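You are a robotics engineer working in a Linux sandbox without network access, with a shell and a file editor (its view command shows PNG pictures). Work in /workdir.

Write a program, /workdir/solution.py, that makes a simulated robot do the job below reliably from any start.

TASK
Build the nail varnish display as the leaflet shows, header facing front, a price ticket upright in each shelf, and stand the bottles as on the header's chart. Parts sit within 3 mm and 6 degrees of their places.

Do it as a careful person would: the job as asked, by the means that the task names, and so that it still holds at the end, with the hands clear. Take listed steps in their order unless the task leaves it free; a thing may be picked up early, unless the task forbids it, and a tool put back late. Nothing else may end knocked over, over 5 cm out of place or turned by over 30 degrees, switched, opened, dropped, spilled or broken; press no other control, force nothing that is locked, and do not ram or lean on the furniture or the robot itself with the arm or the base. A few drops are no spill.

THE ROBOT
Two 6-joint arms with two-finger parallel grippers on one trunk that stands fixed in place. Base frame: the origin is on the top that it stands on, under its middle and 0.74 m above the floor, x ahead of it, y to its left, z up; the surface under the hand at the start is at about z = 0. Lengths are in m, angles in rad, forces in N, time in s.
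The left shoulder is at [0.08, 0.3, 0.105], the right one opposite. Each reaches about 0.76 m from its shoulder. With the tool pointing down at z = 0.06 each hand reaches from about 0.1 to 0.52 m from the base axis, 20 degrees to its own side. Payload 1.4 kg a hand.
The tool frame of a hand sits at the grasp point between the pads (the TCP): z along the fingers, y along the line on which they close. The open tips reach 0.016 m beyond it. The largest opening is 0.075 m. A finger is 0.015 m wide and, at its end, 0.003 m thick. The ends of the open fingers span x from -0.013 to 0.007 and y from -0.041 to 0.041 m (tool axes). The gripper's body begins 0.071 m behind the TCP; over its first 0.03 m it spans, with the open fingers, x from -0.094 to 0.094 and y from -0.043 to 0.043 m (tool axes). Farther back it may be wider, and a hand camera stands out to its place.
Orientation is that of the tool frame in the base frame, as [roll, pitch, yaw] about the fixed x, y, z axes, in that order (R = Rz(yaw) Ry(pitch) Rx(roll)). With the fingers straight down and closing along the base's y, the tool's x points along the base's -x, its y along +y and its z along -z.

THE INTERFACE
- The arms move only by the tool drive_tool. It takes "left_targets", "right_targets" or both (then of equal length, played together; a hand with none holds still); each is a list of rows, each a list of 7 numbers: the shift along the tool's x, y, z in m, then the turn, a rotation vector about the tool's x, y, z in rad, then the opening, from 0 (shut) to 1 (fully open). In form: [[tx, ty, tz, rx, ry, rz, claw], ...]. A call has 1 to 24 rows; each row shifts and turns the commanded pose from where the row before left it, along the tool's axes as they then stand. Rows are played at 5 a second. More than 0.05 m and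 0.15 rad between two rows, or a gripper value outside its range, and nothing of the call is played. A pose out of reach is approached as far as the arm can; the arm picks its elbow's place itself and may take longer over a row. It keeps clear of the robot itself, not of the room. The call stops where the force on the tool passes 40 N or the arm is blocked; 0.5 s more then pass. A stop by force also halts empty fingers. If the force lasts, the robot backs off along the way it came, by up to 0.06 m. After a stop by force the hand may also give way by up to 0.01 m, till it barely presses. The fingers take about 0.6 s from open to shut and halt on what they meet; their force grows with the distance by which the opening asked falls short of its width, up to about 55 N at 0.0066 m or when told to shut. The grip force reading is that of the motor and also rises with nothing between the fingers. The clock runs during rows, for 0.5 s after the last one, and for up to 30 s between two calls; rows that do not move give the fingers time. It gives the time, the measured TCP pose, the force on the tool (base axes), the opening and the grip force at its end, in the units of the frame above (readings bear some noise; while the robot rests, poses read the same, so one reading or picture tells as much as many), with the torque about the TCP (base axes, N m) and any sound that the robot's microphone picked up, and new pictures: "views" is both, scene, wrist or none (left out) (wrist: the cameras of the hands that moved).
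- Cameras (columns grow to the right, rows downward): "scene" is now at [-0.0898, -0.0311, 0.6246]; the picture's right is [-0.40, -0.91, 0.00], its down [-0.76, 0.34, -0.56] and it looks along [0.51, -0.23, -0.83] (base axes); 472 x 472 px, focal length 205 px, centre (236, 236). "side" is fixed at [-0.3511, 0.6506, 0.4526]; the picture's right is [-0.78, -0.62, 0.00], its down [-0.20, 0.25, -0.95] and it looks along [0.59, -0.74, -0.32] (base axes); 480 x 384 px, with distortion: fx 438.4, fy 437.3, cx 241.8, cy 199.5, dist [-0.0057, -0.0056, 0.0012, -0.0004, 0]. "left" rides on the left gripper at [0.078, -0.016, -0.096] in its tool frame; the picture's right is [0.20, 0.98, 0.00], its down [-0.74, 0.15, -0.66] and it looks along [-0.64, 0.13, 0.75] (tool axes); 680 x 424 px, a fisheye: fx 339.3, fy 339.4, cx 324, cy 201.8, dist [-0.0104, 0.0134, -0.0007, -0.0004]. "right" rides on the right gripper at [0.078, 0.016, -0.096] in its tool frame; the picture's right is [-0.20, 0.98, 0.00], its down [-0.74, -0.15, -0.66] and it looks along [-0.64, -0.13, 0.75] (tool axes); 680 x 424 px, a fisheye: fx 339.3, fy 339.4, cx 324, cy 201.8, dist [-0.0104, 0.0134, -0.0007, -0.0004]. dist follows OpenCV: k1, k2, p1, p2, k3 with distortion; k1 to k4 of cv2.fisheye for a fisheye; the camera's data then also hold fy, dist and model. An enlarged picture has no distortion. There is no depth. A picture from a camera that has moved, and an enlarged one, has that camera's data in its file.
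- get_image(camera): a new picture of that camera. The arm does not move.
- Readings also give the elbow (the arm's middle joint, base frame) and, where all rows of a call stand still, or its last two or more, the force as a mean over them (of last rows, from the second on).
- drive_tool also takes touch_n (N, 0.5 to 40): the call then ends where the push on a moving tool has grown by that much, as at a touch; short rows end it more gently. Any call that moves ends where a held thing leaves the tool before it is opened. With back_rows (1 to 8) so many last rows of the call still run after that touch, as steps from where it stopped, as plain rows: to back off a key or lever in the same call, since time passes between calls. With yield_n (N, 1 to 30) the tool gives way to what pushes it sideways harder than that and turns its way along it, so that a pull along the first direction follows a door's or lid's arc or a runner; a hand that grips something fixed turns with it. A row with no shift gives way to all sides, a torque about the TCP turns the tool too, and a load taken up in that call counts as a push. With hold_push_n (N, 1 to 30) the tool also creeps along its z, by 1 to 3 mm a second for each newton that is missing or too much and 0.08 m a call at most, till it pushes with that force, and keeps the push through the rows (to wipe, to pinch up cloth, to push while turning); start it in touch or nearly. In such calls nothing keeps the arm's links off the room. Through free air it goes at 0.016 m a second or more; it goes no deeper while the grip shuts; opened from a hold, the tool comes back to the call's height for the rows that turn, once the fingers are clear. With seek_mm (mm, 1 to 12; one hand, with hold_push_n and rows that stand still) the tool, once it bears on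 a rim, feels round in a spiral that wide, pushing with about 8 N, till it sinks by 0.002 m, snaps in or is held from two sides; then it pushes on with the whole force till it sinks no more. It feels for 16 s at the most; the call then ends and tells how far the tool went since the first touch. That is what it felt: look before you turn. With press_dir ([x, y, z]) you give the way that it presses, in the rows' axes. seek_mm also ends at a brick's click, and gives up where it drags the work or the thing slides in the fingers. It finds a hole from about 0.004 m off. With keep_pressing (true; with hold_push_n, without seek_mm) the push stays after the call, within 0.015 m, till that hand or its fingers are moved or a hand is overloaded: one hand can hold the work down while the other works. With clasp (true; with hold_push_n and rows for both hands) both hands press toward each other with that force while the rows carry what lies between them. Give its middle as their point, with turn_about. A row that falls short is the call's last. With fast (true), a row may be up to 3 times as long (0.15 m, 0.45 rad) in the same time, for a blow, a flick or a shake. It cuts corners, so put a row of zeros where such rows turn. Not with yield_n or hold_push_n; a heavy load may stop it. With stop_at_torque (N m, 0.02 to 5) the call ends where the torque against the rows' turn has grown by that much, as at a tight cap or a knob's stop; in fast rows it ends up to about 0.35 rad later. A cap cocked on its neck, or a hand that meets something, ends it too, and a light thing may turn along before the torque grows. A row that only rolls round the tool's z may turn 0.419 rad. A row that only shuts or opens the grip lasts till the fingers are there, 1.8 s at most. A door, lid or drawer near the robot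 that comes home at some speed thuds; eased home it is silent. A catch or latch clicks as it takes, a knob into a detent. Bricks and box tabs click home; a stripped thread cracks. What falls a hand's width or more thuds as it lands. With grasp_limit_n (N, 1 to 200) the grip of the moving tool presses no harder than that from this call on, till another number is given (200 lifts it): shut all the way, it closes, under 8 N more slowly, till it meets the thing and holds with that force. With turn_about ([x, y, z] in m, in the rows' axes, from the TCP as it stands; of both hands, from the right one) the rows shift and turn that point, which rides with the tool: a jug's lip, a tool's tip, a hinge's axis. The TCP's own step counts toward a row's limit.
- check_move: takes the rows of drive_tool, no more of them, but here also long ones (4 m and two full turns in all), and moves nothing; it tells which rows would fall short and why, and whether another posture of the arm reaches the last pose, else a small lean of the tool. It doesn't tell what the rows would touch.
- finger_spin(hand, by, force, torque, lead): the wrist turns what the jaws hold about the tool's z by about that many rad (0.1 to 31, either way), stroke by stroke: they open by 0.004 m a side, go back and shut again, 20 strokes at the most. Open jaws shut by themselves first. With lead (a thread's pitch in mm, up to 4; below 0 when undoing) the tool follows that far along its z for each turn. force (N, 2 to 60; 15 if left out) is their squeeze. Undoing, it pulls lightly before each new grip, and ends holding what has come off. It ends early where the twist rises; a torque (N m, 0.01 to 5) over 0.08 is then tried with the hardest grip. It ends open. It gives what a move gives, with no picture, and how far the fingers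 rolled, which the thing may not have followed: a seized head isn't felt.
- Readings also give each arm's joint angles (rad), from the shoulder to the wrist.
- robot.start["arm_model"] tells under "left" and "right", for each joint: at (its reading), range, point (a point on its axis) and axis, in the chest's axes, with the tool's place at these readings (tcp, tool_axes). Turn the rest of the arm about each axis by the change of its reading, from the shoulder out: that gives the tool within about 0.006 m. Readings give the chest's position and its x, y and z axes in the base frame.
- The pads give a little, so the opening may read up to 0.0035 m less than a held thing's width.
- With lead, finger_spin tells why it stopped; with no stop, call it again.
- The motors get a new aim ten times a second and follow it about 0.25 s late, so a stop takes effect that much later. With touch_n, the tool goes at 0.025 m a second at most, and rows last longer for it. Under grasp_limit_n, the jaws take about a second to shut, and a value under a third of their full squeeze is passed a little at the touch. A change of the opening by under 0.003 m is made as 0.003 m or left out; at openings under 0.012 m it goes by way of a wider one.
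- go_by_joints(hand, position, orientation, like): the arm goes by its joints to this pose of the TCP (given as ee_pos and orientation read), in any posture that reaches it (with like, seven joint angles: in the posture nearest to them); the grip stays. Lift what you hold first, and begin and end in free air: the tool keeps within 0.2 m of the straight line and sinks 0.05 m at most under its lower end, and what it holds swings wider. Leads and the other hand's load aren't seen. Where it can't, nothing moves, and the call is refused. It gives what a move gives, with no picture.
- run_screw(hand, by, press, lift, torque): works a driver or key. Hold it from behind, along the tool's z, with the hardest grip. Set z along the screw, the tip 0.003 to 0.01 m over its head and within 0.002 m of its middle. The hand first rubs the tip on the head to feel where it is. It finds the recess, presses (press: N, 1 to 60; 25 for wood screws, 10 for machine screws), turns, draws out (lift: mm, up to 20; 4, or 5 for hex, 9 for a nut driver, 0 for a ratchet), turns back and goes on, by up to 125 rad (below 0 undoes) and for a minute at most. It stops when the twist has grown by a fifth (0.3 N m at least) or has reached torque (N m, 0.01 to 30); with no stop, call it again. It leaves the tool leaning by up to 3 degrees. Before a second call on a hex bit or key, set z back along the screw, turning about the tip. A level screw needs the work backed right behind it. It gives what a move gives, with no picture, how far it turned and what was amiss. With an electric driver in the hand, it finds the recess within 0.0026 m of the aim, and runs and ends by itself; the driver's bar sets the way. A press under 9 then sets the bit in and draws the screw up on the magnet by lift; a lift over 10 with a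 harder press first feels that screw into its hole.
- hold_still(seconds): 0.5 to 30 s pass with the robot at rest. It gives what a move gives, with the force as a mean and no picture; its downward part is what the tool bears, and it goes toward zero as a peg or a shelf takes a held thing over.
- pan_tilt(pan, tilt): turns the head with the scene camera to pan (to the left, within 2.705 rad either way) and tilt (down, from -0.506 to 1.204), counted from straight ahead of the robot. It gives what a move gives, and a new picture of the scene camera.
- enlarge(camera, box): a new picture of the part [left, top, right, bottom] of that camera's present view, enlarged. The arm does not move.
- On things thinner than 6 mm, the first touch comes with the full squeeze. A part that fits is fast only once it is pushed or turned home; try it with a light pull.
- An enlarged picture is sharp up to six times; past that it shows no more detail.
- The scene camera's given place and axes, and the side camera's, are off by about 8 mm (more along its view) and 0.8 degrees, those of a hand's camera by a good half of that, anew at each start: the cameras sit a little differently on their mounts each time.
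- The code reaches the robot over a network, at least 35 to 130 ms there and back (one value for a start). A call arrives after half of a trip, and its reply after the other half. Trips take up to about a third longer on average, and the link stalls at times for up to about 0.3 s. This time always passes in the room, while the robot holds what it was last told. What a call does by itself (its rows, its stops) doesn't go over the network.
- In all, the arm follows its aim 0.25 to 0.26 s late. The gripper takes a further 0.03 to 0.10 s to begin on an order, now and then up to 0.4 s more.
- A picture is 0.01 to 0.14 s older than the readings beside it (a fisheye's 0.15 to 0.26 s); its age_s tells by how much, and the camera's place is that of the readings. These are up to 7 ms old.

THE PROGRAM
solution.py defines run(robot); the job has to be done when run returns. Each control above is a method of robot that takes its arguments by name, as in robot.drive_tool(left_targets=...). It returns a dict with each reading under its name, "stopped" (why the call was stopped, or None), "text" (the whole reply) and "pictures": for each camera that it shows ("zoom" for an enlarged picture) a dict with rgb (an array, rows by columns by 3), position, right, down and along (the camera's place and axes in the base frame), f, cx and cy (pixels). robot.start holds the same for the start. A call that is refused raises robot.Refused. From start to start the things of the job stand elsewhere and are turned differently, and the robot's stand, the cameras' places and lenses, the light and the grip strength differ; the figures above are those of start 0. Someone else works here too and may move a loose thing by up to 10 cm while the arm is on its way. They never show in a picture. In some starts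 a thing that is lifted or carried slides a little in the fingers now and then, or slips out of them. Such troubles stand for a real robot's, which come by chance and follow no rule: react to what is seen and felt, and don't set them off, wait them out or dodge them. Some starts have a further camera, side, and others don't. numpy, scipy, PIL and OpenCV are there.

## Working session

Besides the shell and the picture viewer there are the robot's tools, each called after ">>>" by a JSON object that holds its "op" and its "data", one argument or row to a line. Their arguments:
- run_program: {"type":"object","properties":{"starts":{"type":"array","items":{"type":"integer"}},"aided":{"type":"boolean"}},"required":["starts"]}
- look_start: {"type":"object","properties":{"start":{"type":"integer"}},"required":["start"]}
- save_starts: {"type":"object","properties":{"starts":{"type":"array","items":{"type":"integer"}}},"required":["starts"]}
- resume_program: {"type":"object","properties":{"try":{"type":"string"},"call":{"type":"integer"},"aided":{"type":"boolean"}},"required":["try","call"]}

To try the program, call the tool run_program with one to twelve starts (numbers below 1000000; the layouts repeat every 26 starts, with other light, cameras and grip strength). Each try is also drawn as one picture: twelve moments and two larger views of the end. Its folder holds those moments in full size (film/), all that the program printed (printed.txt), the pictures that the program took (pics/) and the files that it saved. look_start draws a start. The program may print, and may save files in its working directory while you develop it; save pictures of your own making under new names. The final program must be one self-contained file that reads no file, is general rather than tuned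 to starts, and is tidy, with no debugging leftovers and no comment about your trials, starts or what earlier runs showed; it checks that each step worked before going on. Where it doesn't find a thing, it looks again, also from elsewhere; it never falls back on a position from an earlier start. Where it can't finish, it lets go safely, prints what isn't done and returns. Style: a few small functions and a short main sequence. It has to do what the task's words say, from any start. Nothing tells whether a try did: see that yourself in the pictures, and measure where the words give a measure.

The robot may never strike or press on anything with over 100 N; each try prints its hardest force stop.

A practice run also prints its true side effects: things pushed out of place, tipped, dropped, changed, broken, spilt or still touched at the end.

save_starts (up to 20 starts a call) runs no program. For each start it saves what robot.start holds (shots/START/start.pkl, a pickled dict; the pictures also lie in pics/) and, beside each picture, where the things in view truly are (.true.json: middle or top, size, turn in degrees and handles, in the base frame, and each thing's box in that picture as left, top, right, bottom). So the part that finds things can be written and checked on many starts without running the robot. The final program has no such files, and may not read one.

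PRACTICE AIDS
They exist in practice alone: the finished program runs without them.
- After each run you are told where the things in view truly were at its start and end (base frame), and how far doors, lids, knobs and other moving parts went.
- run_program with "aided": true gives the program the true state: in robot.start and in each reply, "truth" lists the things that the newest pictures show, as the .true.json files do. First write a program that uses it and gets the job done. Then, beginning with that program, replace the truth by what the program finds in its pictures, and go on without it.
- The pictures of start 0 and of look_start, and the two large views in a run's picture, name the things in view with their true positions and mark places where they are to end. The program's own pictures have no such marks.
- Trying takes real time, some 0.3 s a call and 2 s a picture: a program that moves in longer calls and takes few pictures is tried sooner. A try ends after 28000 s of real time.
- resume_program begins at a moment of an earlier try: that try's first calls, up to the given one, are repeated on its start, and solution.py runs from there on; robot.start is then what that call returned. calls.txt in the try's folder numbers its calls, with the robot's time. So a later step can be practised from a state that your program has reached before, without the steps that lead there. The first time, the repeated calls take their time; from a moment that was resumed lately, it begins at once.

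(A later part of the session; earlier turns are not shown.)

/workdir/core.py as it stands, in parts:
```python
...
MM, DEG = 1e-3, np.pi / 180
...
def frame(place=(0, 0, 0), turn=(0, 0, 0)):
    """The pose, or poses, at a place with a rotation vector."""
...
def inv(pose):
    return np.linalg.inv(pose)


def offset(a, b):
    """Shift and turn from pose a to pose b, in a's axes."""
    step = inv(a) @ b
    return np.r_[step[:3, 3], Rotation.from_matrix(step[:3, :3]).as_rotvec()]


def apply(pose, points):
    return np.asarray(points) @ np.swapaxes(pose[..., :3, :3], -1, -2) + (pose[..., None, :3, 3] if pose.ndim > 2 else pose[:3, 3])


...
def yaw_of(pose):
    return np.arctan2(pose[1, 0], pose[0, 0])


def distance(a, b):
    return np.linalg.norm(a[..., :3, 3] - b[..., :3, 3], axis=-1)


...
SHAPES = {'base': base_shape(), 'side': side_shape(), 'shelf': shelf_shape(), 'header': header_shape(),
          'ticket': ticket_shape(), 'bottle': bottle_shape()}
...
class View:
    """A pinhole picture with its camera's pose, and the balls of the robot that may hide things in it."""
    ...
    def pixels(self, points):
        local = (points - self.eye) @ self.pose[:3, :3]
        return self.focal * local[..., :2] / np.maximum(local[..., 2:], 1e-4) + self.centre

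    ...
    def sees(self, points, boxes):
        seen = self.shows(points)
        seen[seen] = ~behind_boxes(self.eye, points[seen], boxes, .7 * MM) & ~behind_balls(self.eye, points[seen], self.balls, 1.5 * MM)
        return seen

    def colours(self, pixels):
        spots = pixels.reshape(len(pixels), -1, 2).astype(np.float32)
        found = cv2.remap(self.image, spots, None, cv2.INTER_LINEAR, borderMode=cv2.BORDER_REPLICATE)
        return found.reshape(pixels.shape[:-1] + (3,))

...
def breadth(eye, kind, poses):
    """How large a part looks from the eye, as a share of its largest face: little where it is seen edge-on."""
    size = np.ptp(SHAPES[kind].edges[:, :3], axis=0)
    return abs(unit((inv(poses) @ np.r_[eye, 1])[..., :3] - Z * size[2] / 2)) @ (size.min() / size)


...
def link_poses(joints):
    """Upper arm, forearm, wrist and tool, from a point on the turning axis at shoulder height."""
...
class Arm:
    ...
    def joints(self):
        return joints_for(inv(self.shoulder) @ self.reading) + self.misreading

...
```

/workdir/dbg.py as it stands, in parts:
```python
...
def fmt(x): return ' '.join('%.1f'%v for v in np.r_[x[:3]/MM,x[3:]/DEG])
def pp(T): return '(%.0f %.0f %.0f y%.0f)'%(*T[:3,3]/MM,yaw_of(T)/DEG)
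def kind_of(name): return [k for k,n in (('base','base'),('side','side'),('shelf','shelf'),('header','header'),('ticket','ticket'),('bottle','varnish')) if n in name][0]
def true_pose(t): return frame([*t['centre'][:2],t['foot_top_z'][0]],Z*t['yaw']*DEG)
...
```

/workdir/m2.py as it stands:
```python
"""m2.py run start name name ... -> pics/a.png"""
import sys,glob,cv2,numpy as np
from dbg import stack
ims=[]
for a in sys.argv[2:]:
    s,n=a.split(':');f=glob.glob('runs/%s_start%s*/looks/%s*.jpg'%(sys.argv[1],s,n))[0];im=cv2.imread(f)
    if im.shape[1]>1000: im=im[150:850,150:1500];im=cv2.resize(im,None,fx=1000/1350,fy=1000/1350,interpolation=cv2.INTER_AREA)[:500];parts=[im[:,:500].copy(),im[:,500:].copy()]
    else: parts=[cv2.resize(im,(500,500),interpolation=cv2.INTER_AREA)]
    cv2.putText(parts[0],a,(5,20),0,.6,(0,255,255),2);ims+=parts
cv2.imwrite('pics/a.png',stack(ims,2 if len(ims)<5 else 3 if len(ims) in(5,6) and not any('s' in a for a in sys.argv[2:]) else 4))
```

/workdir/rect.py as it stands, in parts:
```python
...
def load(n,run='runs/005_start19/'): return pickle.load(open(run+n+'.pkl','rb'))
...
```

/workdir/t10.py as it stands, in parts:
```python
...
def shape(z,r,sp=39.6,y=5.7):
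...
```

```bash
cd /workdir; cat > t44.py <<'E'
import glob,sys,numpy as np
from core import *
np.set_printoptions(precision=1,suppress=True,linewidth=200)
for f in sorted(glob.glob('runs/%s*/joints.txt'%sys.argv[1])):
  drags=[l.split()[2] for l in open(f.replace('joints','log')) if 'MOVE base' in l]
  for hand in('right',):
    rows=[]
    for l in open(f):
        p=l.split('|');h=p[0].split()
        q=np.array(p[1].split(),float)*DEG;e=np.array(p[2].split(),float)*DEG;b=np.array(p[3].split(),float)*DEG
        if h[1]==hand and 9<=int(h[2])<=12 and p[5].split()[1]=='0' and np.linalg.norm(np.array(p[4].split(),float))<4.5:
            A,B=link_poses(q+e)[3],link_poses(q+b)[3]
            rows.append(np.r_[int(h[0]),(A-B)[:3,3]/MM,Rotation.from_matrix(A[:3,:3]@B[:3,:3].T).as_rotvec()/DEG])
    r=np.array(rows);print(f,hand,drags)
    for s in np.array_split(r,8): print('   ',int(s[0,0]),int(s[-1,0]),np.median(s[:,1:],0))
E
OMP_NUM_THREADS=1 python3 t44.py 041
```

```text
runs/041_start208/joints.txt right []
    44 200 [-1.8 -0.6 -0.5 -0.3  0.2 -0.1]
    202 291 [-2.  -1.6 -1.1 -0.1  0.   0. ]
    293 356 [-2.4 -0.8 -6.3 -0.3  0.6  0.1]
    360 457 [-1.8 -0.1  0.7 -0.1  0.1  0. ]
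    461 584 [-3.1 -0.8 -2.5  0.1  0.4 -0.1]
    626 712 [-2.9  0.8 -1.   0.1  0.7  0.1]
    750 832 [-1.4 -0.5 -1.   0.1  0.5  0.3]
    834 924 [-3.   0.2 -1.6  0.2  0.7  0.2]
runs/041_start209/joints.txt right []
    46 142 [-0.6 -0.3 -0.5  0.1  0.2  0.5]
    144 195 [ 0.4 -0.3  1.9  0.2 -0.3  0.2]
    199 446 [ 0.8 -0.3  0.6  0.1 -0.2  0.2]
    478 545 [ 0.8 -0.8 -0.4  0.1  0.1 -0.2]
    549 628 [-0.1 -1.9 -2.4 -0.2  0.3 -0.1]
    675 719 [ 1.2 -0.7 -2.1 -0.1  0.2 -0.1]
    768 862 [-0.8 -1.3 -3.4  0.1  0.4 -0.3]
    911 962 [ 0.7  1.  -3.   0.2  0.4 -0.1]
runs/041_start211/joints.txt right ['c89', 'c151']
    40 88 [-1.  -4.6 -1.7 -1.1 -0.4 -0.8]
    96 98 [-0.8 -0.4  2.   0.2 -0.2  0.1]
    100 122 [-0.8 -1.2 -1.  -0.2  0.1  0.1]
    124 160 [ 0.7 -1.9 -0.6 -0.2 -0.1 -0. ]
    405 407 [ 1.  -2.   2.6  0.2 -0.6 -0.1]
    409 413 [ 1.3 -2.8  3.4  0.2 -0.5 -0.1]
    415 430 [ 0.9 -1.9  3.8  0.1 -0.4 -0.1]
    432 446 [ 0.2 -1.1 -4.6 -0.6  0.4  0. ]
runs/041_start212/joints.txt right []
    110 206 [-2.5 -1.6  0.7 -0.   0.2 -0.1]
    208 289 [-1.8 -1.6  0.6 -0.2  0.2 -0.1]
    299 488 [-2.7 -1.1  2.9 -0.2 -0.1 -0.1]
    516 565 [-3.4 -0.2  0.1  0.   0.2 -0.1]
    575 637 [-3.5  0.7 -1.   0.4  0.3 -0.1]
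    677 761 [-3.2 -1.2  0.5  0.2  0.2 -0.2]
    801 852 [-2.7 -1.4  0.1  0.1  0.2 -0.2]
    892 977 [-1.7  0.1 -0.3  0.4  0.2 -0.1]
runs/041_start213/joints.txt right ['c85']
    32 162 [-0.8 -1.   1.  -0.   0.2 -0. ]
    164 212 [-0.8 -0.5  1.  -0.1  0.1 -0. ]
    214 260 [ 1.  -0.3  1.4  0.  -0.2  0.1]
    292 436 [ 1.9  0.   0.3 -0.1 -0.1 -0.1]
    448 540 [ 0.2 -0.1 -0.9 -0.2 -0.1 -0. ]
    589 631 [-1.1 -1.9 -0.5 -0.2  0.1  0.2]
    675 760 [-0.1 -1.  -0.1 -0.1  0.1  0.1]
    762 817 [ 0.5 -1.3 -0.5  0.1 -0.1 -0. ]
runs/041_start215/joints.txt right []
    39 100 [-1.   2.7  2.5  0.1  0.1  0.3]
    140 142 [-1.4  3.2  1.   0.1  0.1 -0. ]
    213 270 [-3.3  1.7 11.4  0.2 -1.  -0.1]
    273 341 [-1.3  3.8  2.9  0.6 -0.3  0.1]
    420 639 [ 2.7  4.2  2.4 -0.4 -0.8 -0.2]
    691 764 [-5.3  6.7  1.7  0.2 -0.2  0.5]
    852 910 [-3.7  5.6 -0.6  0.3  0.3  0.8]
    997 1000 [-4.1  3.1  7.3  0.1 -0.7  0.2]
runs/041_start222/joints.txt right ['c205']
    47 216 [-4.3 -1.3 -0.6  0.   0.6  0.3]
    218 341 [-3.2 -2.2 -1.  -0.   0.5  0.1]
    373 429 [-1.8 -0.8 -2.2 -0.1  0.5  0.2]
    459 642 [-1.   0.9  0.3 -0.1  0.1  0.2]
    646 700 [-0.6 -1.8  0.3 -0.2  0.  -0.1]
    730 828 [-1.1 -0.7 -3.5  0.1  0.7 -0.2]
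    830 952 [-1.  -0.3 -3.   0.1  0.7 -0.1]
    992 1087 [-0.1  0.7 -0.8  0.1  0.6 -0.2]
runs/041_start229/joints.txt right ['c101']
    34 114 [-2.2 -2.6  3.4  0.   0.1  0.1]
    116 226 [-4.1 -2.4 -2.5  0.1 -0.  -0.2]
    228 244 [-6.3 -2.5 -1.3 -0.1  0.  -0.2]
    247 331 [-3.8 -1.5 -3.5 -0.3 -0.1 -0.2]
    333 375 [-4.  -1.  -4.5 -0.2  0.  -0.2]
    377 424 [-4.8 -1.8 -5.2 -0.5  0.1 -0.4]
    426 475 [-3.8 -3.8 -4.1  0.  -0.1 -0.5]
    477 514 [-3.9 -3.  -5.   0.2 -0.1 -0.4]
```

```bash
cd /workdir; cat > t45.py <<'E'
import sys,pickle
from dbg import *
np.set_printoptions(precision=1,suppress=True,linewidth=200)
run,start,kind=sys.argv[1:4]
for n in sys.argv[4:]:
    d=pickle.load(open('runs/%s_start%s/looks/%s.pkl'%(run,start,n),'rb'))
    f=[x for x in d['fits'] if x[0]==kind][0];pre=[p for k,p,s in d['pre']['things'] if k==kind]
    pre=min(pre,key=lambda p:distance(p,f[1]))
    print(n,'pre',pp(pre),fmt(offset(frame(pre[:3,3],Z*yaw_of(pre)),pre)),'fit',pp(f[1]),fmt(offset(pre,f[1])),'%.2f'%f[2])
    print('  eye in fit',apply(inv(f[1]),d['pose'][:3,3])/MM,'tool in fit',apply(inv(f[1]),d['tool'][:3,3])/MM,'tool y',(inv(f[1])@d['tool'])[:3,1]*57.3)
    for t in d['truth'] or []:
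        if kind_of(t['name'])==kind: print('  truth',pp(true_pose(t)),t['name'])
E
OMP_NUM_THREADS=1 python3 t45.py 041 211 header 063 064 065; OMP_NUM_THREADS=1 python3 t45.py 041 229 header 062 063; grep " err \|SITE\|MOVE base" runs/041_start211/log.txt | cut -c1-300; grep -i header shots/3/*scene*.true.json shots/3/pics/*scene*.true.json | head -3 | cut -c1-200
```

```text
063 pre (527 291 6 y-113) 0.0 0.0 0.0 -1.3 0.4 0.0 fit (525 291 6 y-114) 1.1 -1.4 0.3 0.3 -0.3 -0.7 0.72
  eye in fit [239.6   2.5  67.7] tool in fit [130.2  21.9 126.4] tool y [  0.3 -57.    6. ]
  truth (524 290 6 y-113) pink header card
064 pre (525 291 6 y-114) 0.0 0.0 0.0 -1.1 0.1 0.0 fit (532 289 6 y-117) -0.6 7.2 0.3 1.5 -0.1 -2.5 0.79
  eye in fit [216.1  -1.6  71.1] tool in fit [106.1  15.  129.1] tool y [  2.5 -56.7   7.5]
  truth (535 315 6 y-113) pink header card
065 pre (532 289 6 y-117) 0.0 0.0 0.0 0.4 -0.0 0.0 fit (540 283 6 y-114) 1.0 9.9 -0.4 -1.6 0.1 2.6 0.06
  eye in fit [217.7 -31.2  61.8] tool in fit [107.7 -10.9 119. ] tool y [ -2.5 -57.2   1.9]
  truth (541 326 6 y-113) pink header card
062 pre (548 -5 5 y-87) 0.0 0.0 0.0 -0.6 0.0 0.0 fit (548 -6 7 y-87) 0.6 -0.0 1.6 -0.9 0.3 -0.0 0.66
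  eye in fit [251.2 -28.9 113.3] tool in fit [124.2 -14.2 131.3] tool y [ -0.5 -56.7  -8.6]
  truth (545 11 6 y-87) pink header card
063 pre (548 -6 7 y-87) 0.0 0.0 0.0 -1.5 0.3 0.0 fit (546 7 7 y-87) -12.9 -1.0 -0.1 -2.0 -0.8 -0.0 0.61
  eye in fit [262.7 -27.6  70.3] tool in fit [136.5 -14.2  91.4] tool y [  0.1 -56.8  -7.3]
  truth (545 31 6 y-87) pink header card
 201  158 c89 err ba(2,2) si(2,1) si(2,1) sh(3,1) sh(3,1) sh(4,-0) he(3,1) ti(0,1) ti(2,1) ti(2,1) bo(1,4) bo(1,3) bo(-2,2) bo(2,3) bo(1,3) bo(-0,3)
 414  158 c89 SITE (334 117 0 y-95)
 415  158 c89 MOVE base None right 2.9 (375 112 0 y-90) -> (334 117 0 y-95) pad(70 0 17) w14 tilt 15
 665  219 c113 SITE (330 117 0 y-101)
 728  300 c151 MOVE base None right 2.9 (362 112 0 y-96) -> (330 117 0 y-101) pad(70 0 17) w14 tilt 15
 752  330 c173 SITE (354 113 0 y-102)
shots/3/pics/000_scene.true.json:{"time_s": 0.0, "things": [{"name": "black display base", "centre": [0.373, 0.11, 0.013], "size": [0.19, 0.174, 0.025], "yaw": -89.0, "tilt": 0, "foot_top_z": [0.0, 0.grep: shots/3/*scene*.true.json: No such file or directory
```

View /workdir/runs/041_start211/film.png

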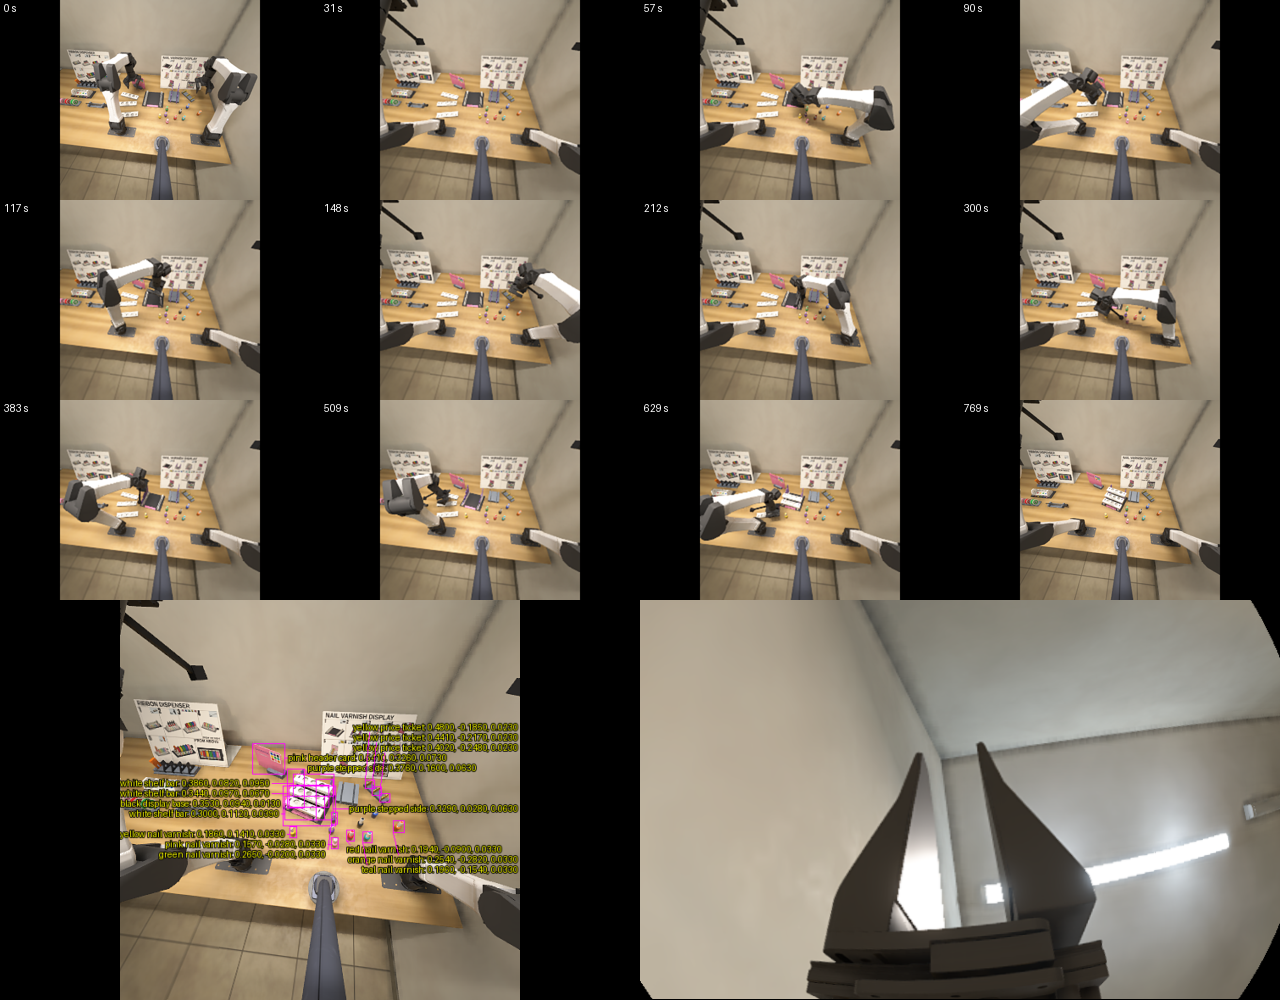

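```bash
cd /workdir; grep -v "peck\|look\|gap\|lower\|placed\|CHECK" runs/041_start213/log.txt | cut -c1-180 | tail -42; echo; grep -v "peck" runs/041_start215/log.txt | sed -n '/MOVE side/,$p' | cut -c1-170 | head -70
```

```text
  78   13 c19 survey missing ['side']
 207  151 c85 err ba(1,7) si(1,-1) si(0,-1) sh(1,7) sh(0,9) sh(1,10) he(0,11) ti(1,0) ti(1,-1) ti(3,-1) bo(1,8) bo(2,6) bo(1,6) bo(1,7) bo(1,7) bo(-1,-2)
 207  151 c85 scene error -9.0 1.9 -2.3 -0.1 0.4 0.4
1071  151 c85 choose_site took 863
1071  151 c85 SITE (264 -112 0 y-4)
1071  151 c85 MOVE base None right 2.6 (253 -115 0 y11) -> (264 -112 0 y-4) pad(-70 0 17) w14 tilt 0
1701  209 c107 choose_site took 600
1701  209 c107 SITE (256 -100 0 y-2)
1706  209 c107 MOVE side 0 right 0.5 (409 -328 3 y-98) -> (186 -97 6 y-2) pad(0 22 56) w5 tilt 30
1772  306 c153 MOVE side 1 right 0.5 (417 -272 2 y-97) -> (326 -102 6 y-2) pad(0 22 56) w5 tilt 20
1825  379 c203 MOVE shelf 0 right 1.0 (204 170 -0 y110) -> (254 -156 30 y-2) pad(0 0 15) w43 tilt 20
1873  443 c247 MOVE shelf 1 right 1.8 (487 -70 -1 y144) -> (257 -111 58 y-2) pad(0 0 12) w43 tilt 0
1883  462 c260   settle 6 -0.7 1.5 4.4 -0.4 -0.1 -0.1 bias [-0.1  0.3  0.1 -0.2  0.  -0. ]
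1931  514 c293 MOVE shelf 2 left 1.9 (354 168 -1 y-72) -> (258 -65 86 y-2) pad(0 0 15) w43 tilt 20
1982  578 c337 MOVE header 0 left 0.9 (521 142 6 y-75) -> (260 -32 90 y-2) pad(0 0 115) w3 tilt 50
2048  652 c387 MOVE ticket 0 right 2.1 (352 -457 6 y-83) -> (258 -80 92 y-2) pad(0 0 26) w2 tilt 15
2114  726 c437 MOVE ticket 1 right 1.5 (402 -452 5 y-83) -> (256 -126 64 y-2) pad(0 0 26) w2 tilt 0
2170  789 c481 MOVE ticket 2 right 1.5 (453 -446 5 y97) -> (254 -172 36 y-2) pad(0 0 26) w2 tilt 0
2175  796 c486 TROUBLE in grab the ticket is not where it was
2175  796 c486 MOVE ticket 2 right 1.7 (456 -441 6 y97) -> (254 -172 36 y-2) pad(-10 0 26) w2 tilt 0
2240  862 c533 MOVE bottle 0 right 0.7 (271 -347 -0 y-134) -> (219 -57 92 y-2) pad(0 0 52) w14 tilt 48
2309  936 c582 MOVE bottle 1 right 0.8 (297 -305 -1 y-128) -> (259 -59 92 y-2) pad(0 0 52) w14 tilt 48
2358  996 c624 MOVE bottle 2 right 1.2 (165 -252 -0 y-134) -> (299 -62 92 y-2) pad(0 0 52) w14 tilt -15
2410 1060 c666 MOVE bottle 3 right 0.6 (293 -250 -1 y-122) -> (216 -103 64 y-2) pad(0 0 52) w14 tilt 35
2455 1115 c706 MOVE bottle 4 right 0.7 (224 -260 -0 y-129) -> (256 -105 64 y-2) pad(0 0 52) w14 tilt 25
2523 1180 c751 MOVE bottle 5 right 0.7 (388 -383 -1 y-128) -> (296 -107 64 y-2) pad(0 0 52) w14 tilt 35
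2603 1258 c804 MOVE bottle 6 right 0.9 (188 -353 -1 y-142) -> (214 -150 36 y-2) pad(0 0 52) w14 tilt 0
2756 1332 c855 TROUBLE in next_move no way to move the bottle
2830 1332 c855 TROUBLE in next_move no way to move the bottle
2905 1332 c855 TROUBLE in next_move no way to move the bottle
2978 1332 c855 TROUBLE in next_move no way to move the bottle
3046 1332 c855 TROUBLE in next_move no way to move the bottle
3118 1332 c855 TROUBLE in next_move no way to move the bottle
3194 1332 c855 TROUBLE in next_move no way to move the bottle
3194 1332 c855 PRINT Stopped: no way to move the bottle
3210 1369 c859 PRINT Not done: bottle 8, bottle 9

 246  151 c87 MOVE side 0 right 1.0 (420 -277 5 y-91) -> (368 -65 6 y-87) pad(0 22 56) w5 tilt 30
 258  178 c96 look 021 right ba:0.70/0.24 si:0.47/0.71 
 269  193 c107 look 022 right ba:0.68/0.19 si*:0.51/0.42 
 269  193 c107   gap 4.2 hold 0.9 1.4 -0.2 0.1 -0.2 0.1
 276  198 c110 look 023 right ba:0.75/0.35 si*:0.43/0.42 
 292  213 c117 look 024 right ba:0.75/0.32 si*:0.40/0.42 
 304  227 c125   lower 0.1 calls 9
 306  227 c126 look 025 right ba:0.76/0.30 si*:0.34/0.27 
 313  235 c133 look 026 right ba:0.77/0.39 si0:0.32/0.69 
 313  235 c133   placed 0.0 0.0 0.0 0.0 0.0 -0.0
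 313  235 c133 CHECKPOINT
 313  235 c133 MOVE side 1 right 0.5 (419 -333 4 y-91) -> (374 -205 6 y-88) pad(0 22 56) w5 tilt 30
 318  241 c138 look 027 right ba:0.64/0.14 si:0.58/0.69 
 329  256 c149 look 028 right ba:0.59/0.09 si*:0.72/0.42 
 329  256 c149   gap 4.2 hold 1.0 -0.6 -1.2 -0.0 0.1 0.3
 335  262 c152 look 029 right ba:0.70/0.23 si*:0.36/0.44 
 348  276 c159 look 030 right ba:0.79/0.23 si*:0.58/0.43 
 360  288 c166 look 031 right ba:0.72/0.20 si*:0.48/0.28 
 369  298 c172   lower 0.0 calls 14
 372  298 c173 look 032 right ba:0.72/0.22 si*:0.46/0.27 
 379  305 c180 look 033 right ba:0.70/0.26 si1:0.30/0.71 
 379  305 c180   placed 0.0 -0.0 0.0 0.0 0.0 -0.0
 387  312 c183 look 034 right ba:0.67/0.52 si1:0.25/0.75 
 397  315 c186 look 035 right ba:0.67/0.61 si1:0.20/0.79 
 405  319 c189 look 036 right ba:0.68/0.55 si1:0.24/0.79 
 413  324 c192 look 037 right ba:0.63/0.28 
 421  332 c197 look 038 right  
 430  345 c204 look 039 left  
 440  358 c211 look 040 right ba:0.61/0.53 
 445  362 c214 look 041 right  
 453  375 c221 look 042 left  
 463  381 c224 look 043 left ba:0.68/0.33 bo:0.43/0.53 
 474  394 c229 look 044 right ba:0.47/0.21 
 482  400 c232 look 045 right ba:0.65/0.07 
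 495  412 c237 look 046 left ti:0.10/1.00 ti:0.14/0.51 ti:0.09/0.87 
 503  424 c242 look 047 right  
 509  429 c245 look 048 right ba:0.55/0.07 ti:0.26/1.00 ti:0.22/0.82 
 517  442 c252 look 049 left  
 531  455 c259 look 050 right ba:0.44/0.18 ti:0.20/0.84 ti:0.23/0.62 ti:0.20/0.83 LOST ticket ticket ticket
 539  460 c262 look 051 right ba:0.66/0.23 
 546  468 c265 look 052 right  
 554  473 c268 look 053 right ba:0.53/0.48 
 559  477 c271 look 054 right  
 567  481 c274 look 055 right  
 578  495 c283 look 056 left  
 584  502 c286 look 057 left  
 593  517 c295 look 058 right  
 595  517 c295 err ba(-6,-9) si(-59,202) si(-58,258) sh(-7,-9) sh(-6,-9) sh(-7,-9) he(-8,-13) bo(-7,-9) bo(-7,-11) bo(-6,-10) bo(-5,-10) bo(-6,-11) bo(-8,-11)
 595  517 c295 scene error 3.5 -1.4 3.3 -0.1 -0.5 0.3
 595  517 c295 TROUBLE in refresh not found: side, ticket
 615  523 c307 survey missing ['side']
 624  535 c310 look 060 right ti:0.21/0.82 ti:0.22/0.83 ti:0.18/0.83 LOST ticket ticket ticket
 632  541 c313 look 061 right ba:0.62/0.16 si0:0.28/0.53 
 641  554 c320 look 062 left  
 651  567 c327 look 063 right  
 665  580 c334 look 064 left ba:0.64/0.33 
 673  593 c339 look 065 right ba:0.64/0.36 
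 678  598 c342 look 066 right ba:0.52/0.52 
 684  604 c345 look 067 right  
 692  617 c352 look 068 left ba:0.66/0.30 
 700  630 c357 look 069 right  
 708  642 c362 look 070 left ba:0.74/0.10 
 716  655 c369 look 071 right ba:0.53/0.52 si0:0.36/0.40 
 721  662 c372 look 072 right  
 727  669 c375 look 073 right ba:0.67/0.09 si0:0.28/0.37 
 732  675 c378 look 074 right  
 744  690 c387 look 075 left  
 754  703 c394 look 076 right si0:0.36/0.36 
 759  709 c397 look 077 right ba:0.65/0.31 
 765  718 c402 look 078 right  
```

```bash
cd /workdir; OMP_NUM_THREADS=1 python3 m2.py 041 215:033 215:034 215:035 215:046 215:050 215:060
```

```text
(no output)
```

View /workdir/pics/a.png

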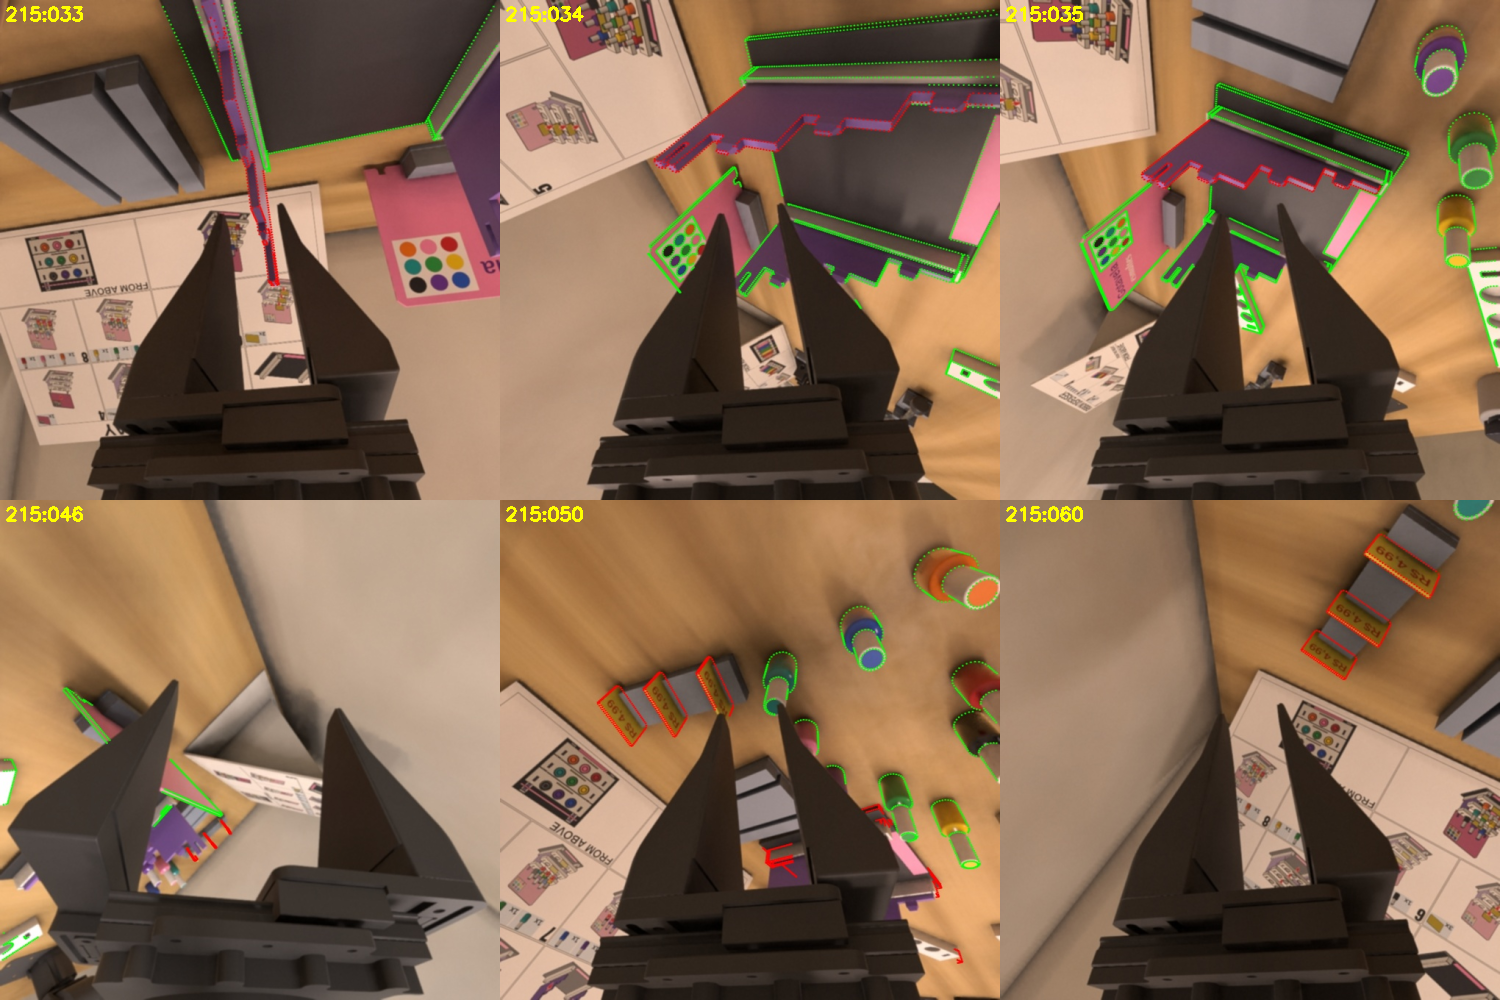

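```bash
cd /workdir; cat > t46.py <<'E'
import sys,pickle,glob,collections
from dbg import *
out=[]
seen=set()
for d0 in sorted(glob.glob('runs/0[2-4]*_start*'))[::-1]:
    s=d0.split('start')[1]
    fs=sorted(glob.glob(d0+'/looks/*.pkl'))
    if s in seen or len(fs)<12: continue
    seen.add(s)
    hands={l.split()[4]:l.split()[5] for l in open(d0+'/log.txt') if len(l.split())>5 and l.split()[3]=='look'}
    for f in fs[:70]:
        try: d=pickle.load(open(f,'rb'));rgb=cv2.imdecode(d['rgb'],1)
        except Exception as e: continue
        if rgb.shape[0]!=680: continue
        lens=np.array([[d['focal'],0,d['centre'][0]],[0,d['focal'],d['centre'][1]],[0,0,1]])
        v=View(rgb,d['pose'],lens,d['balls']);cols=[]
        for fit,b in zip(d['fits'],d['boxes']):
            k,p,q=fit[:3]
            if q>.17 and k!='bottle':
                spots=apply(p,SHAPES[k].tinted);spots=spots[v.sees(spots,b)]
                if len(spots)>2 and breadth(v.eye,k,p)>.3: cols.append((k,q,np.median(v.colours(v.pixels(spots)),0)))
        out.append((s,hands.get(f[-7:-4]),cv2.resize(rgb,(68,68),interpolation=cv2.INTER_NEAREST),cols))
pickle.dump(out,open('tints.pkl','wb'));print(len(out),len(seen))
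E
time OMP_NUM_THREADS=1 python3 t46.py
```

```text
2113 47
real	0m35.494s
user	0m26.501s
sys	0m1.490s
```

```bash
cd /workdir; cat > t47.py <<'E'
import pickle,numpy as np,cv2,collections
out=pickle.load(open('tints.pkl','rb'))
def hsv(c): return cv2.cvtColor(np.float32(c)[None,None],cv2.COLOR_RGB2HSV)[0,0]
def body(im): 
    c=np.median(im[56:66,20:48].reshape(-1,3).astype(float),0);return c/c.mean()
def bright(im):
    c=np.percentile(im.reshape(-1,3).astype(float),99,0);return c/c.mean()
def bluest(im):
    p=im.reshape(-1,3).astype(float);p=p[(p.max(1)>70)&(p.max(1)<250)];s=p.min(1)/p.max(1);c=np.median(p[s>np.percentile(s,85)],0);return c/c.mean()
cams=collections.defaultdict(list)
for s,h,im,cols in out: cams[s,h].append((im,cols))
for name,est in (('none',lambda im:np.ones(3)),('body',body),('bright',bright),('pale',bluest)):
    res=collections.defaultdict(list)
    for key,l in cams.items():
        for im,cols in l:
            g=est(im)
            for k,q,c in cols: res[k].append((*hsv(c/g),q))
    print(name)
    for k,r in res.items():
        r=np.array(r);h=(r[:,0]+(360*(r[:,0]<120) if k in('base','header','side') else 0))
        print('  ',k,len(r),'hue',np.round(np.percentile(h,[.5,3,25,50,75,97,99.5])),'sat',np.round(np.percentile(r[:,1],[.5,3,50,97,99.5]),2))
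print()
for key,l in sorted(cams.items(),key=lambda kv: np.median([body(im)[0]/body(im)[2] for im,_ in kv[1]]))[::4]:
    b=np.array([body(im) for im,_ in l]);r=collections.defaultdict(list)
    for im,cols in l:
        for k,q,c in cols: r[k].append(hsv(c))
    print(key,np.round(np.median(b,0),2),np.round(b.std(0),2),{k:np.round(np.median(v,0)[:2],2).tolist() for k,v in r.items() if k in('side','ticket','shelf')})
E
python3 t47.py | cut -c1-230 | sed 's/\([0-9]\.[0-9][0-9]\)[0-9]*/\1/g'
```

```text
none
   base 821 hue [309. 323. 335. 340. 344. 395. 398.] sat [0.03 0.16 0.39 0.47 0.49]
   header 238 hue [339. 340. 346. 349. 351. 356. 360.] sat [0.15 0.41 0.47 0.51 0.53]
   side 876 hue [258. 261. 269. 276. 287. 319. 331.] sat [0.18 0.25 0.38 0.46 0.48]
   shelf 1132 hue [  9.  19.  32.  38.  53. 227. 341.] sat [0.   0.   0.06 0.18 0.2 ]
   ticket 645 hue [36. 41. 45. 47. 48. 51. 54.] sat [0.43 0.62 0.76 0.82 0.84]
body
   base 821 hue [217. 241. 283. 307. 324. 396. 403.] sat [0.07 0.18 0.35 0.42 0.44]
   header 238 hue [275. 289. 308. 323. 335. 345. 349.] sat [0.12 0.34 0.4  0.46 0.47]
   side 876 hue [242. 245. 250. 256. 261. 272. 282.] sat [0.26 0.33 0.46 0.58 0.61]
   shelf 1132 hue [ 21.  81. 212. 217. 221. 237. 299.] sat [0.01 0.01 0.17 0.37 0.44]
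   ticket 645 hue [42. 46. 50. 52. 55. 62. 69.] sat [0.26 0.44 0.7  0.77 0.78]
bright
   base 821 hue [216. 301. 324. 331. 336. 396. 399.] sat [0.02 0.14 0.35 0.44 0.47]
   header 238 hue [321. 333. 339. 342. 347. 351. 358.] sat [0.07 0.35 0.44 0.49 0.51]
   side 876 hue [245. 251. 260. 266. 274. 295. 317.] sat [0.21 0.26 0.4  0.49 0.5 ]
   shelf 1132 hue [  3.  17.  36.  65. 196. 272. 346.] sat [0.   0.   0.03 0.16 0.19]
   ticket 645 hue [40. 45. 49. 50. 52. 60. 65.] sat [0.33 0.58 0.73 0.79 0.8 ]
pale
   base 821 hue [234. 297. 328. 332. 338. 396. 399.] sat [0.01 0.15 0.37 0.44 0.46]
   header 238 hue [333. 337. 341. 344. 347. 353. 356.] sat [0.12 0.41 0.45 0.48 0.49]
   side 876 hue [252. 258. 264. 269. 275. 304. 322.] sat [0.21 0.26 0.4  0.48 0.5 ]
   shelf 1132 hue [  4.  15.  43. 103. 212. 316. 354.] sat [0.   0.   0.03 0.12 0.19]
   ticket 645 hue [40. 43. 47. 49. 50. 53. 56.] sat [0.31 0.59 0.74 0.81 0.82]

('132', 'left') [1.   0.99 1.02] [0.04 0.01 0.05] {'side': [263.67, 0.41], 'ticket': [48.93, 0.70], 'shelf': [225.80, 0.0]}
('229', 'left') [1.05 1.   0.95] [0.03 0.01 0.04] {'side': [267.20, 0.41], 'shelf': [38.13, 0.05], 'ticket': [45.77, 0.72]}
('136', 'left') [1.05 1.02 0.92] [0.03 0.02 0.05] {'side': [264.89, 0.40], 'ticket': [50.34, 0.75], 'shelf': [85.37, 0.02]}
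('147', 'right') [1.06 1.01 0.91] [0.05 0.02 0.07] {'shelf': [41.65, 0.01], 'ticket': [46.86, 0.76], 'side': [270.54, 0.38]}
('185', 'left') [1.08 0.99 0.93] [0.05 0.01 0.06] {'ticket': [47.24, 0.67], 'shelf': [22.10, 0.02], 'side': [271.69, 0.38]}
('148', 'left') [1.07 1.02 0.9 ] [0.05 0.01 0.05] {'shelf': [102.51, 0.01], 'side': [272.17, 0.38]}
('135', 'left') [1.07 1.02 0.89] [0.04 0.01 0.04] {'side': [266.57, 0.38], 'ticket': [48.77, 0.68], 'shelf': [58.97, 0.0]}
('145', 'right') [1.09 1.01 0.89] [0.03 0.01 0.04] {'side': [277.92, 0.34], 'shelf': [36.06, 0.07], 'ticket': [47.18, 0.75]}
('152', 'right') [1.1  1.02 0.89] [0.04 0.01 0.04] {'side': [283.01, 0.34], 'shelf': [38.04, 0.10], 'ticket': [47.59, 0.77]}
('151', 'right') [1.1  1.01 0.89] [0.05 0.01 0.06] {'side': [270.63, 0.34], 'shelf': [36.54, 0.05], 'ticket': [46.27, 0.77]}
('151', 'left') [1.11 1.   0.88] [0.06 0.01 0.06] {'side': [269.01, 0.40], 'ticket': [42.38, 0.64]}
('153', 'right') [1.12 1.   0.88] [0.03 0.01 0.03] {'shelf': [37.31, 0.10], 'ticket': [44.27, 0.77], 'side': [284.36, 0.37]}
('104', 'right') [1.12 1.02 0.86] [0.04 0.01 0.04] {'side': [269.73, 0.37], 'shelf': [76.27, 0.02], 'ticket': [51.02, 0.75]}
('131', 'right') [1.12 1.02 0.85] [0.06 0.01 0.06] {'shelf': [39.56, 0.05], 'side': [278.57, 0.38], 'ticket': [46.72, 0.75]}
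('108', 'right') [1.13 1.01 0.85] [0.06 0.02 0.07] {'side': [285.82, 0.31], 'ticket': [47.72, 0.77], 'shelf': [37.91, 0.10]}
('136', 'right') [1.15 1.01 0.85] [0.04 0.01 0.04] {'shelf': [34.06, 0.07], 'side': [270.35, 0.34], 'ticket': [47.65, 0.76]}
('165', 'left') [1.14 1.   0.84] [0.06 0.01 0.06] {'side': [280.10, 0.38], 'ticket': [46.11, 0.76], 'shelf': [94.05, 0.02]}
('213', 'right') [1.16 1.   0.83] [0.05 0.01 0.05] {'shelf': [30.09, 0.15], 'side': [302.17, 0.31], 'ticket': [41.40, 0.80]}
('141', 'left') [1.19 1.   0.81] [0.06 0.01 0.07] {'side': [271.30, 0.40], 'shelf': [29.53, 0.07]}
('117', 'right') [1.18 1.03 0.78] [0.06 0.01 0.07] {'shelf': [55.27, 0.07], 'side': [275.94, 0.34], 'ticket': [45.47, 0.77]}
('123', 'left') [1.2  1.03 0.78] [0.06 0.02 0.07] {'side': [282.60, 0.34], 'ticket': [47.38, 0.74], 'shelf': [43.91, 0.12]}
('154', 'left') [1.21 1.02 0.77] [0.06 0.02 0.06] {'ticket': [45.75, 0.79], 'side': [294.67, 0.31], 'shelf': [35.81, 0.18]}
('215', 'right') [1.25 0.97 0.78] [0.07 0.01 0.06] {'side': [308.66, 0.37], 'shelf': [32.86, 0.14], 'ticket': [40.27, 0.81]}
('212', 'left') [1.23 1.02 0.74] [0.09 0.02 0.1 ] {'side': [271.88, 0.40], 'ticket': [46.63, 0.69], 'shelf': [47.25, 0.07]}
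```

```bash
cd /workdir; cat > t47.py <<'E'
import pickle,numpy as np,cv2,collections
out=pickle.load(open('tints.pkl','rb'))
def hsv(c): return cv2.cvtColor(np.float32(c)[None,None],cv2.COLOR_RGB2HSV)[0,0]
def bright(im):
    c=np.percentile(im.reshape(-1,3).astype(float),99,0);return c/c.mean()
def pale(im,lo=70,pc=85):
    p=im.reshape(-1,3).astype(float);p=p[(p.max(1)>lo)&(p.max(1)<250)]
    if len(p)<9: return np.ones(3)
    s=p.min(1)/p.max(1);c=np.median(p[s>=np.percentile(s,pc)],0);return c/c.mean()
def blue(im,pc=90):
    p=im.reshape(-1,3).astype(float);p=p[p.max(1)<254];s=p.min(1);c=np.median(p[s>=np.percentile(s,pc)],0);return c/c.mean()
cams=collections.defaultdict(list)
for s,h,im,cols in out: cams[s,h].append((im,cols))
for name,est in (('none',lambda im:np.ones(3)),('bright',bright),('pale',pale),('pale120',lambda im:pale(im,120,70)),('min90',blue),('min97',lambda im:blue(im,97))):
  for running in (0,1):
    if name=='none' and running: continue
    res=collections.defaultdict(list)
    for key,l in cams.items():
        gs=[]
        for im,cols in l:
            gs.append(est(im));g=np.median(gs,0) if running else gs[-1]
            for k,q,c in cols:
                if k!='base' or q>.45: res[k].append((*hsv(c/g),q))
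            H=cv2.cvtColor(np.float32(im/g),cv2.COLOR_RGB2HSV).reshape(-1,3);H=H[(H[:,0]>15)&(H[:,0]<60)&(H[:,1]>.3)&(H[:,2]>70)]
            if len(H)>600: res['table'].append((*np.median(H,0),1))
    print(name,running)
    for k,r in res.items():
        r=np.array(r);h=(r[:,0]+(360*(r[:,0]<120) if k in('base','header','side') else 0))
        if k!='shelf':print('  ',k,len(r),'hue',np.round(np.percentile(h,[.5,3,25,50,75,97,99.5])),'sat',np.round(np.percentile(r[:,1],[.5,3,50,97,99.5]),2))
E
python3 t47.py | cut -c1-230 
```

```text
none 0
   base 819 hue [312. 323. 335. 340. 344. 395. 398.] sat [0.04 0.16 0.39 0.47 0.49]
   table 1962 hue [27. 31. 34. 35. 36. 40. 42.] sat [0.37 0.4  0.47 0.53 0.55]
   header 238 hue [339. 340. 346. 349. 351. 356. 360.] sat [0.15 0.41 0.47 0.51 0.53]
   side 876 hue [258. 261. 269. 276. 287. 319. 331.] sat [0.18 0.25 0.38 0.46 0.48]
   ticket 645 hue [36. 41. 45. 47. 48. 51. 54.] sat [0.43 0.62 0.76 0.82 0.84]
bright 0
   base 819 hue [216. 302. 324. 331. 336. 396. 399.] sat [0.02 0.15 0.35 0.44 0.47]
   table 1916 hue [31. 33. 36. 37. 38. 49. 55.] sat [0.33 0.35 0.42 0.49 0.5 ]
   header 238 hue [321. 333. 339. 342. 347. 351. 358.] sat [0.07 0.35 0.44 0.49 0.51]
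   side 876 hue [245. 251. 260. 266. 274. 295. 317.] sat [0.21 0.26 0.4  0.49 0.5 ]
   ticket 645 hue [40. 45. 49. 50. 52. 60. 65.] sat [0.33 0.58 0.73 0.79 0.8 ]
bright 1
   base 819 hue [217. 305. 326. 331. 335. 396. 399.] sat [0.02 0.16 0.36 0.44 0.47]
   table 1941 hue [32. 34. 36. 37. 38. 44. 48.] sat [0.35 0.37 0.42 0.48 0.5 ]
   header 238 hue [333. 336. 341. 343. 346. 351. 365.] sat [0.1  0.39 0.44 0.48 0.5 ]
   side 876 hue [251. 254. 262. 267. 273. 295. 310.] sat [0.22 0.25 0.4  0.48 0.5 ]
   ticket 645 hue [39. 43. 48. 50. 51. 55. 59.] sat [0.3  0.59 0.74 0.8  0.81]
pale 0
   base 819 hue [237. 298. 328. 332. 338. 396. 399.] sat [0.01 0.15 0.37 0.44 0.46]
   table 1951 hue [33. 34. 36. 37. 37. 39. 41.] sat [0.35 0.37 0.43 0.52 0.54]
   header 238 hue [333. 337. 341. 344. 347. 353. 356.] sat [0.12 0.41 0.45 0.48 0.48]
   side 876 hue [252. 258. 264. 269. 275. 303. 322.] sat [0.21 0.26 0.4  0.48 0.5 ]
   ticket 645 hue [40. 43. 47. 49. 50. 53. 56.] sat [0.31 0.59 0.74 0.81 0.82]
pale 1
   base 819 hue [253. 300. 328. 332. 337. 396. 400.] sat [0.01 0.15 0.37 0.43 0.46]
   table 1947 hue [35. 36. 36. 37. 37. 38. 39.] sat [0.37 0.38 0.43 0.48 0.49]
   header 238 hue [335. 337. 342. 345. 347. 351. 359.] sat [0.12 0.41 0.45 0.47 0.48]
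   side 876 hue [254. 258. 264. 268. 275. 298. 315.] sat [0.21 0.26 0.4  0.48 0.5 ]
   ticket 645 hue [41. 44. 47. 49. 50. 52. 53.] sat [0.33 0.59 0.74 0.8  0.81]
pale120 0
   base 819 hue [214. 254. 305. 320. 327. 397. 403.] sat [0.09 0.18 0.35 0.41 0.43]
   table 1704 hue [35. 36. 37. 37. 38. 43. 48.] sat [0.32 0.33 0.39 0.44 0.46]
   header 238 hue [302. 310. 333. 337. 340. 343. 350.] sat [0.11 0.33 0.43 0.46 0.47]
   side 876 hue [241. 247. 258. 263. 269. 285. 298.] sat [0.22 0.27 0.43 0.52 0.57]
   ticket 645 hue [42. 45. 49. 51. 53. 60. 63.] sat [0.29 0.56 0.71 0.78 0.8 ]
pale120 1
   base 819 hue [214. 254. 310. 320. 326. 397. 403.] sat [0.09 0.2  0.34 0.41 0.42]
   table 1886 hue [36. 36. 37. 38. 38. 41. 44.] sat [0.33 0.34 0.38 0.43 0.44]
   header 238 hue [314. 328. 333. 336. 339. 346. 348.] sat [0.09 0.38 0.43 0.46 0.47]
   side 876 hue [249. 253. 259. 262. 268. 280. 295.] sat [0.23 0.28 0.43 0.5  0.52]
   ticket 645 hue [41. 46. 49. 51. 52. 54. 57.] sat [0.36 0.55 0.72 0.78 0.79]
min90 0
   base 819 hue [211. 245. 312. 324. 329. 397. 403.] sat [0.07 0.17 0.35 0.42 0.43]
   table 1748 hue [35. 36. 37. 38. 39. 46. 52.] sat [0.32 0.34 0.4  0.44 0.46]
   header 238 hue [300. 307. 336. 339. 340. 345. 353.] sat [0.09 0.34 0.43 0.46 0.47]
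   side 876 hue [241. 247. 259. 263. 270. 286. 303.] sat [0.22 0.27 0.42 0.51 0.56]
   ticket 645 hue [43. 45. 49. 51. 53. 59. 63.] sat [0.27 0.55 0.72 0.78 0.8 ]
min90 1
   base 819 hue [214. 250. 314. 324. 328. 397. 405.] sat [0.08 0.18 0.34 0.41 0.42]
   table 1883 hue [36. 37. 37. 38. 39. 42. 46.] sat [0.33 0.34 0.39 0.43 0.44]
   header 238 hue [316. 327. 336. 339. 340. 344. 352.] sat [0.09 0.37 0.43 0.45 0.46]
   side 876 hue [248. 254. 259. 263. 268. 282. 296.] sat [0.23 0.28 0.42 0.5  0.51]
   ticket 645 hue [43. 46. 50. 51. 52. 54. 58.] sat [0.33 0.56 0.72 0.78 0.79]
min97 0
   base 819 hue [221. 267. 323. 329. 333. 395. 401.] sat [0.03 0.11 0.36 0.43 0.46]
   table 1918 hue [34. 35. 36. 37. 38. 41. 51.] sat [0.34 0.36 0.41 0.46 0.48]
   header 238 hue [330. 335. 339. 341. 343. 347. 357.] sat [0.11 0.34 0.44 0.47 0.48]
   side 876 hue [246. 255. 261. 265. 272. 290. 309.] sat [0.22 0.26 0.41 0.49 0.51]
   ticket 645 hue [42. 45. 49. 50. 51. 53. 55.] sat [0.34 0.57 0.73 0.79 0.8 ]
min97 1
   base 819 hue [222. 271. 324. 329. 332. 395. 401.] sat [0.03 0.14 0.36 0.43 0.45]
   table 1939 hue [35. 36. 37. 37. 38. 39. 44.] sat [0.36 0.37 0.41 0.45 0.47]
   header 238 hue [335. 336. 339. 341. 342. 348. 357.] sat [0.11 0.4  0.44 0.47 0.48]
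   side 876 hue [253. 256. 262. 265. 270. 286. 301.] sat [0.22 0.27 0.41 0.49 0.5 ]
   ticket 645 hue [41. 45. 48. 50. 51. 52. 54.] sat [0.34 0.57 0.73 0.79 0.8 ]
```

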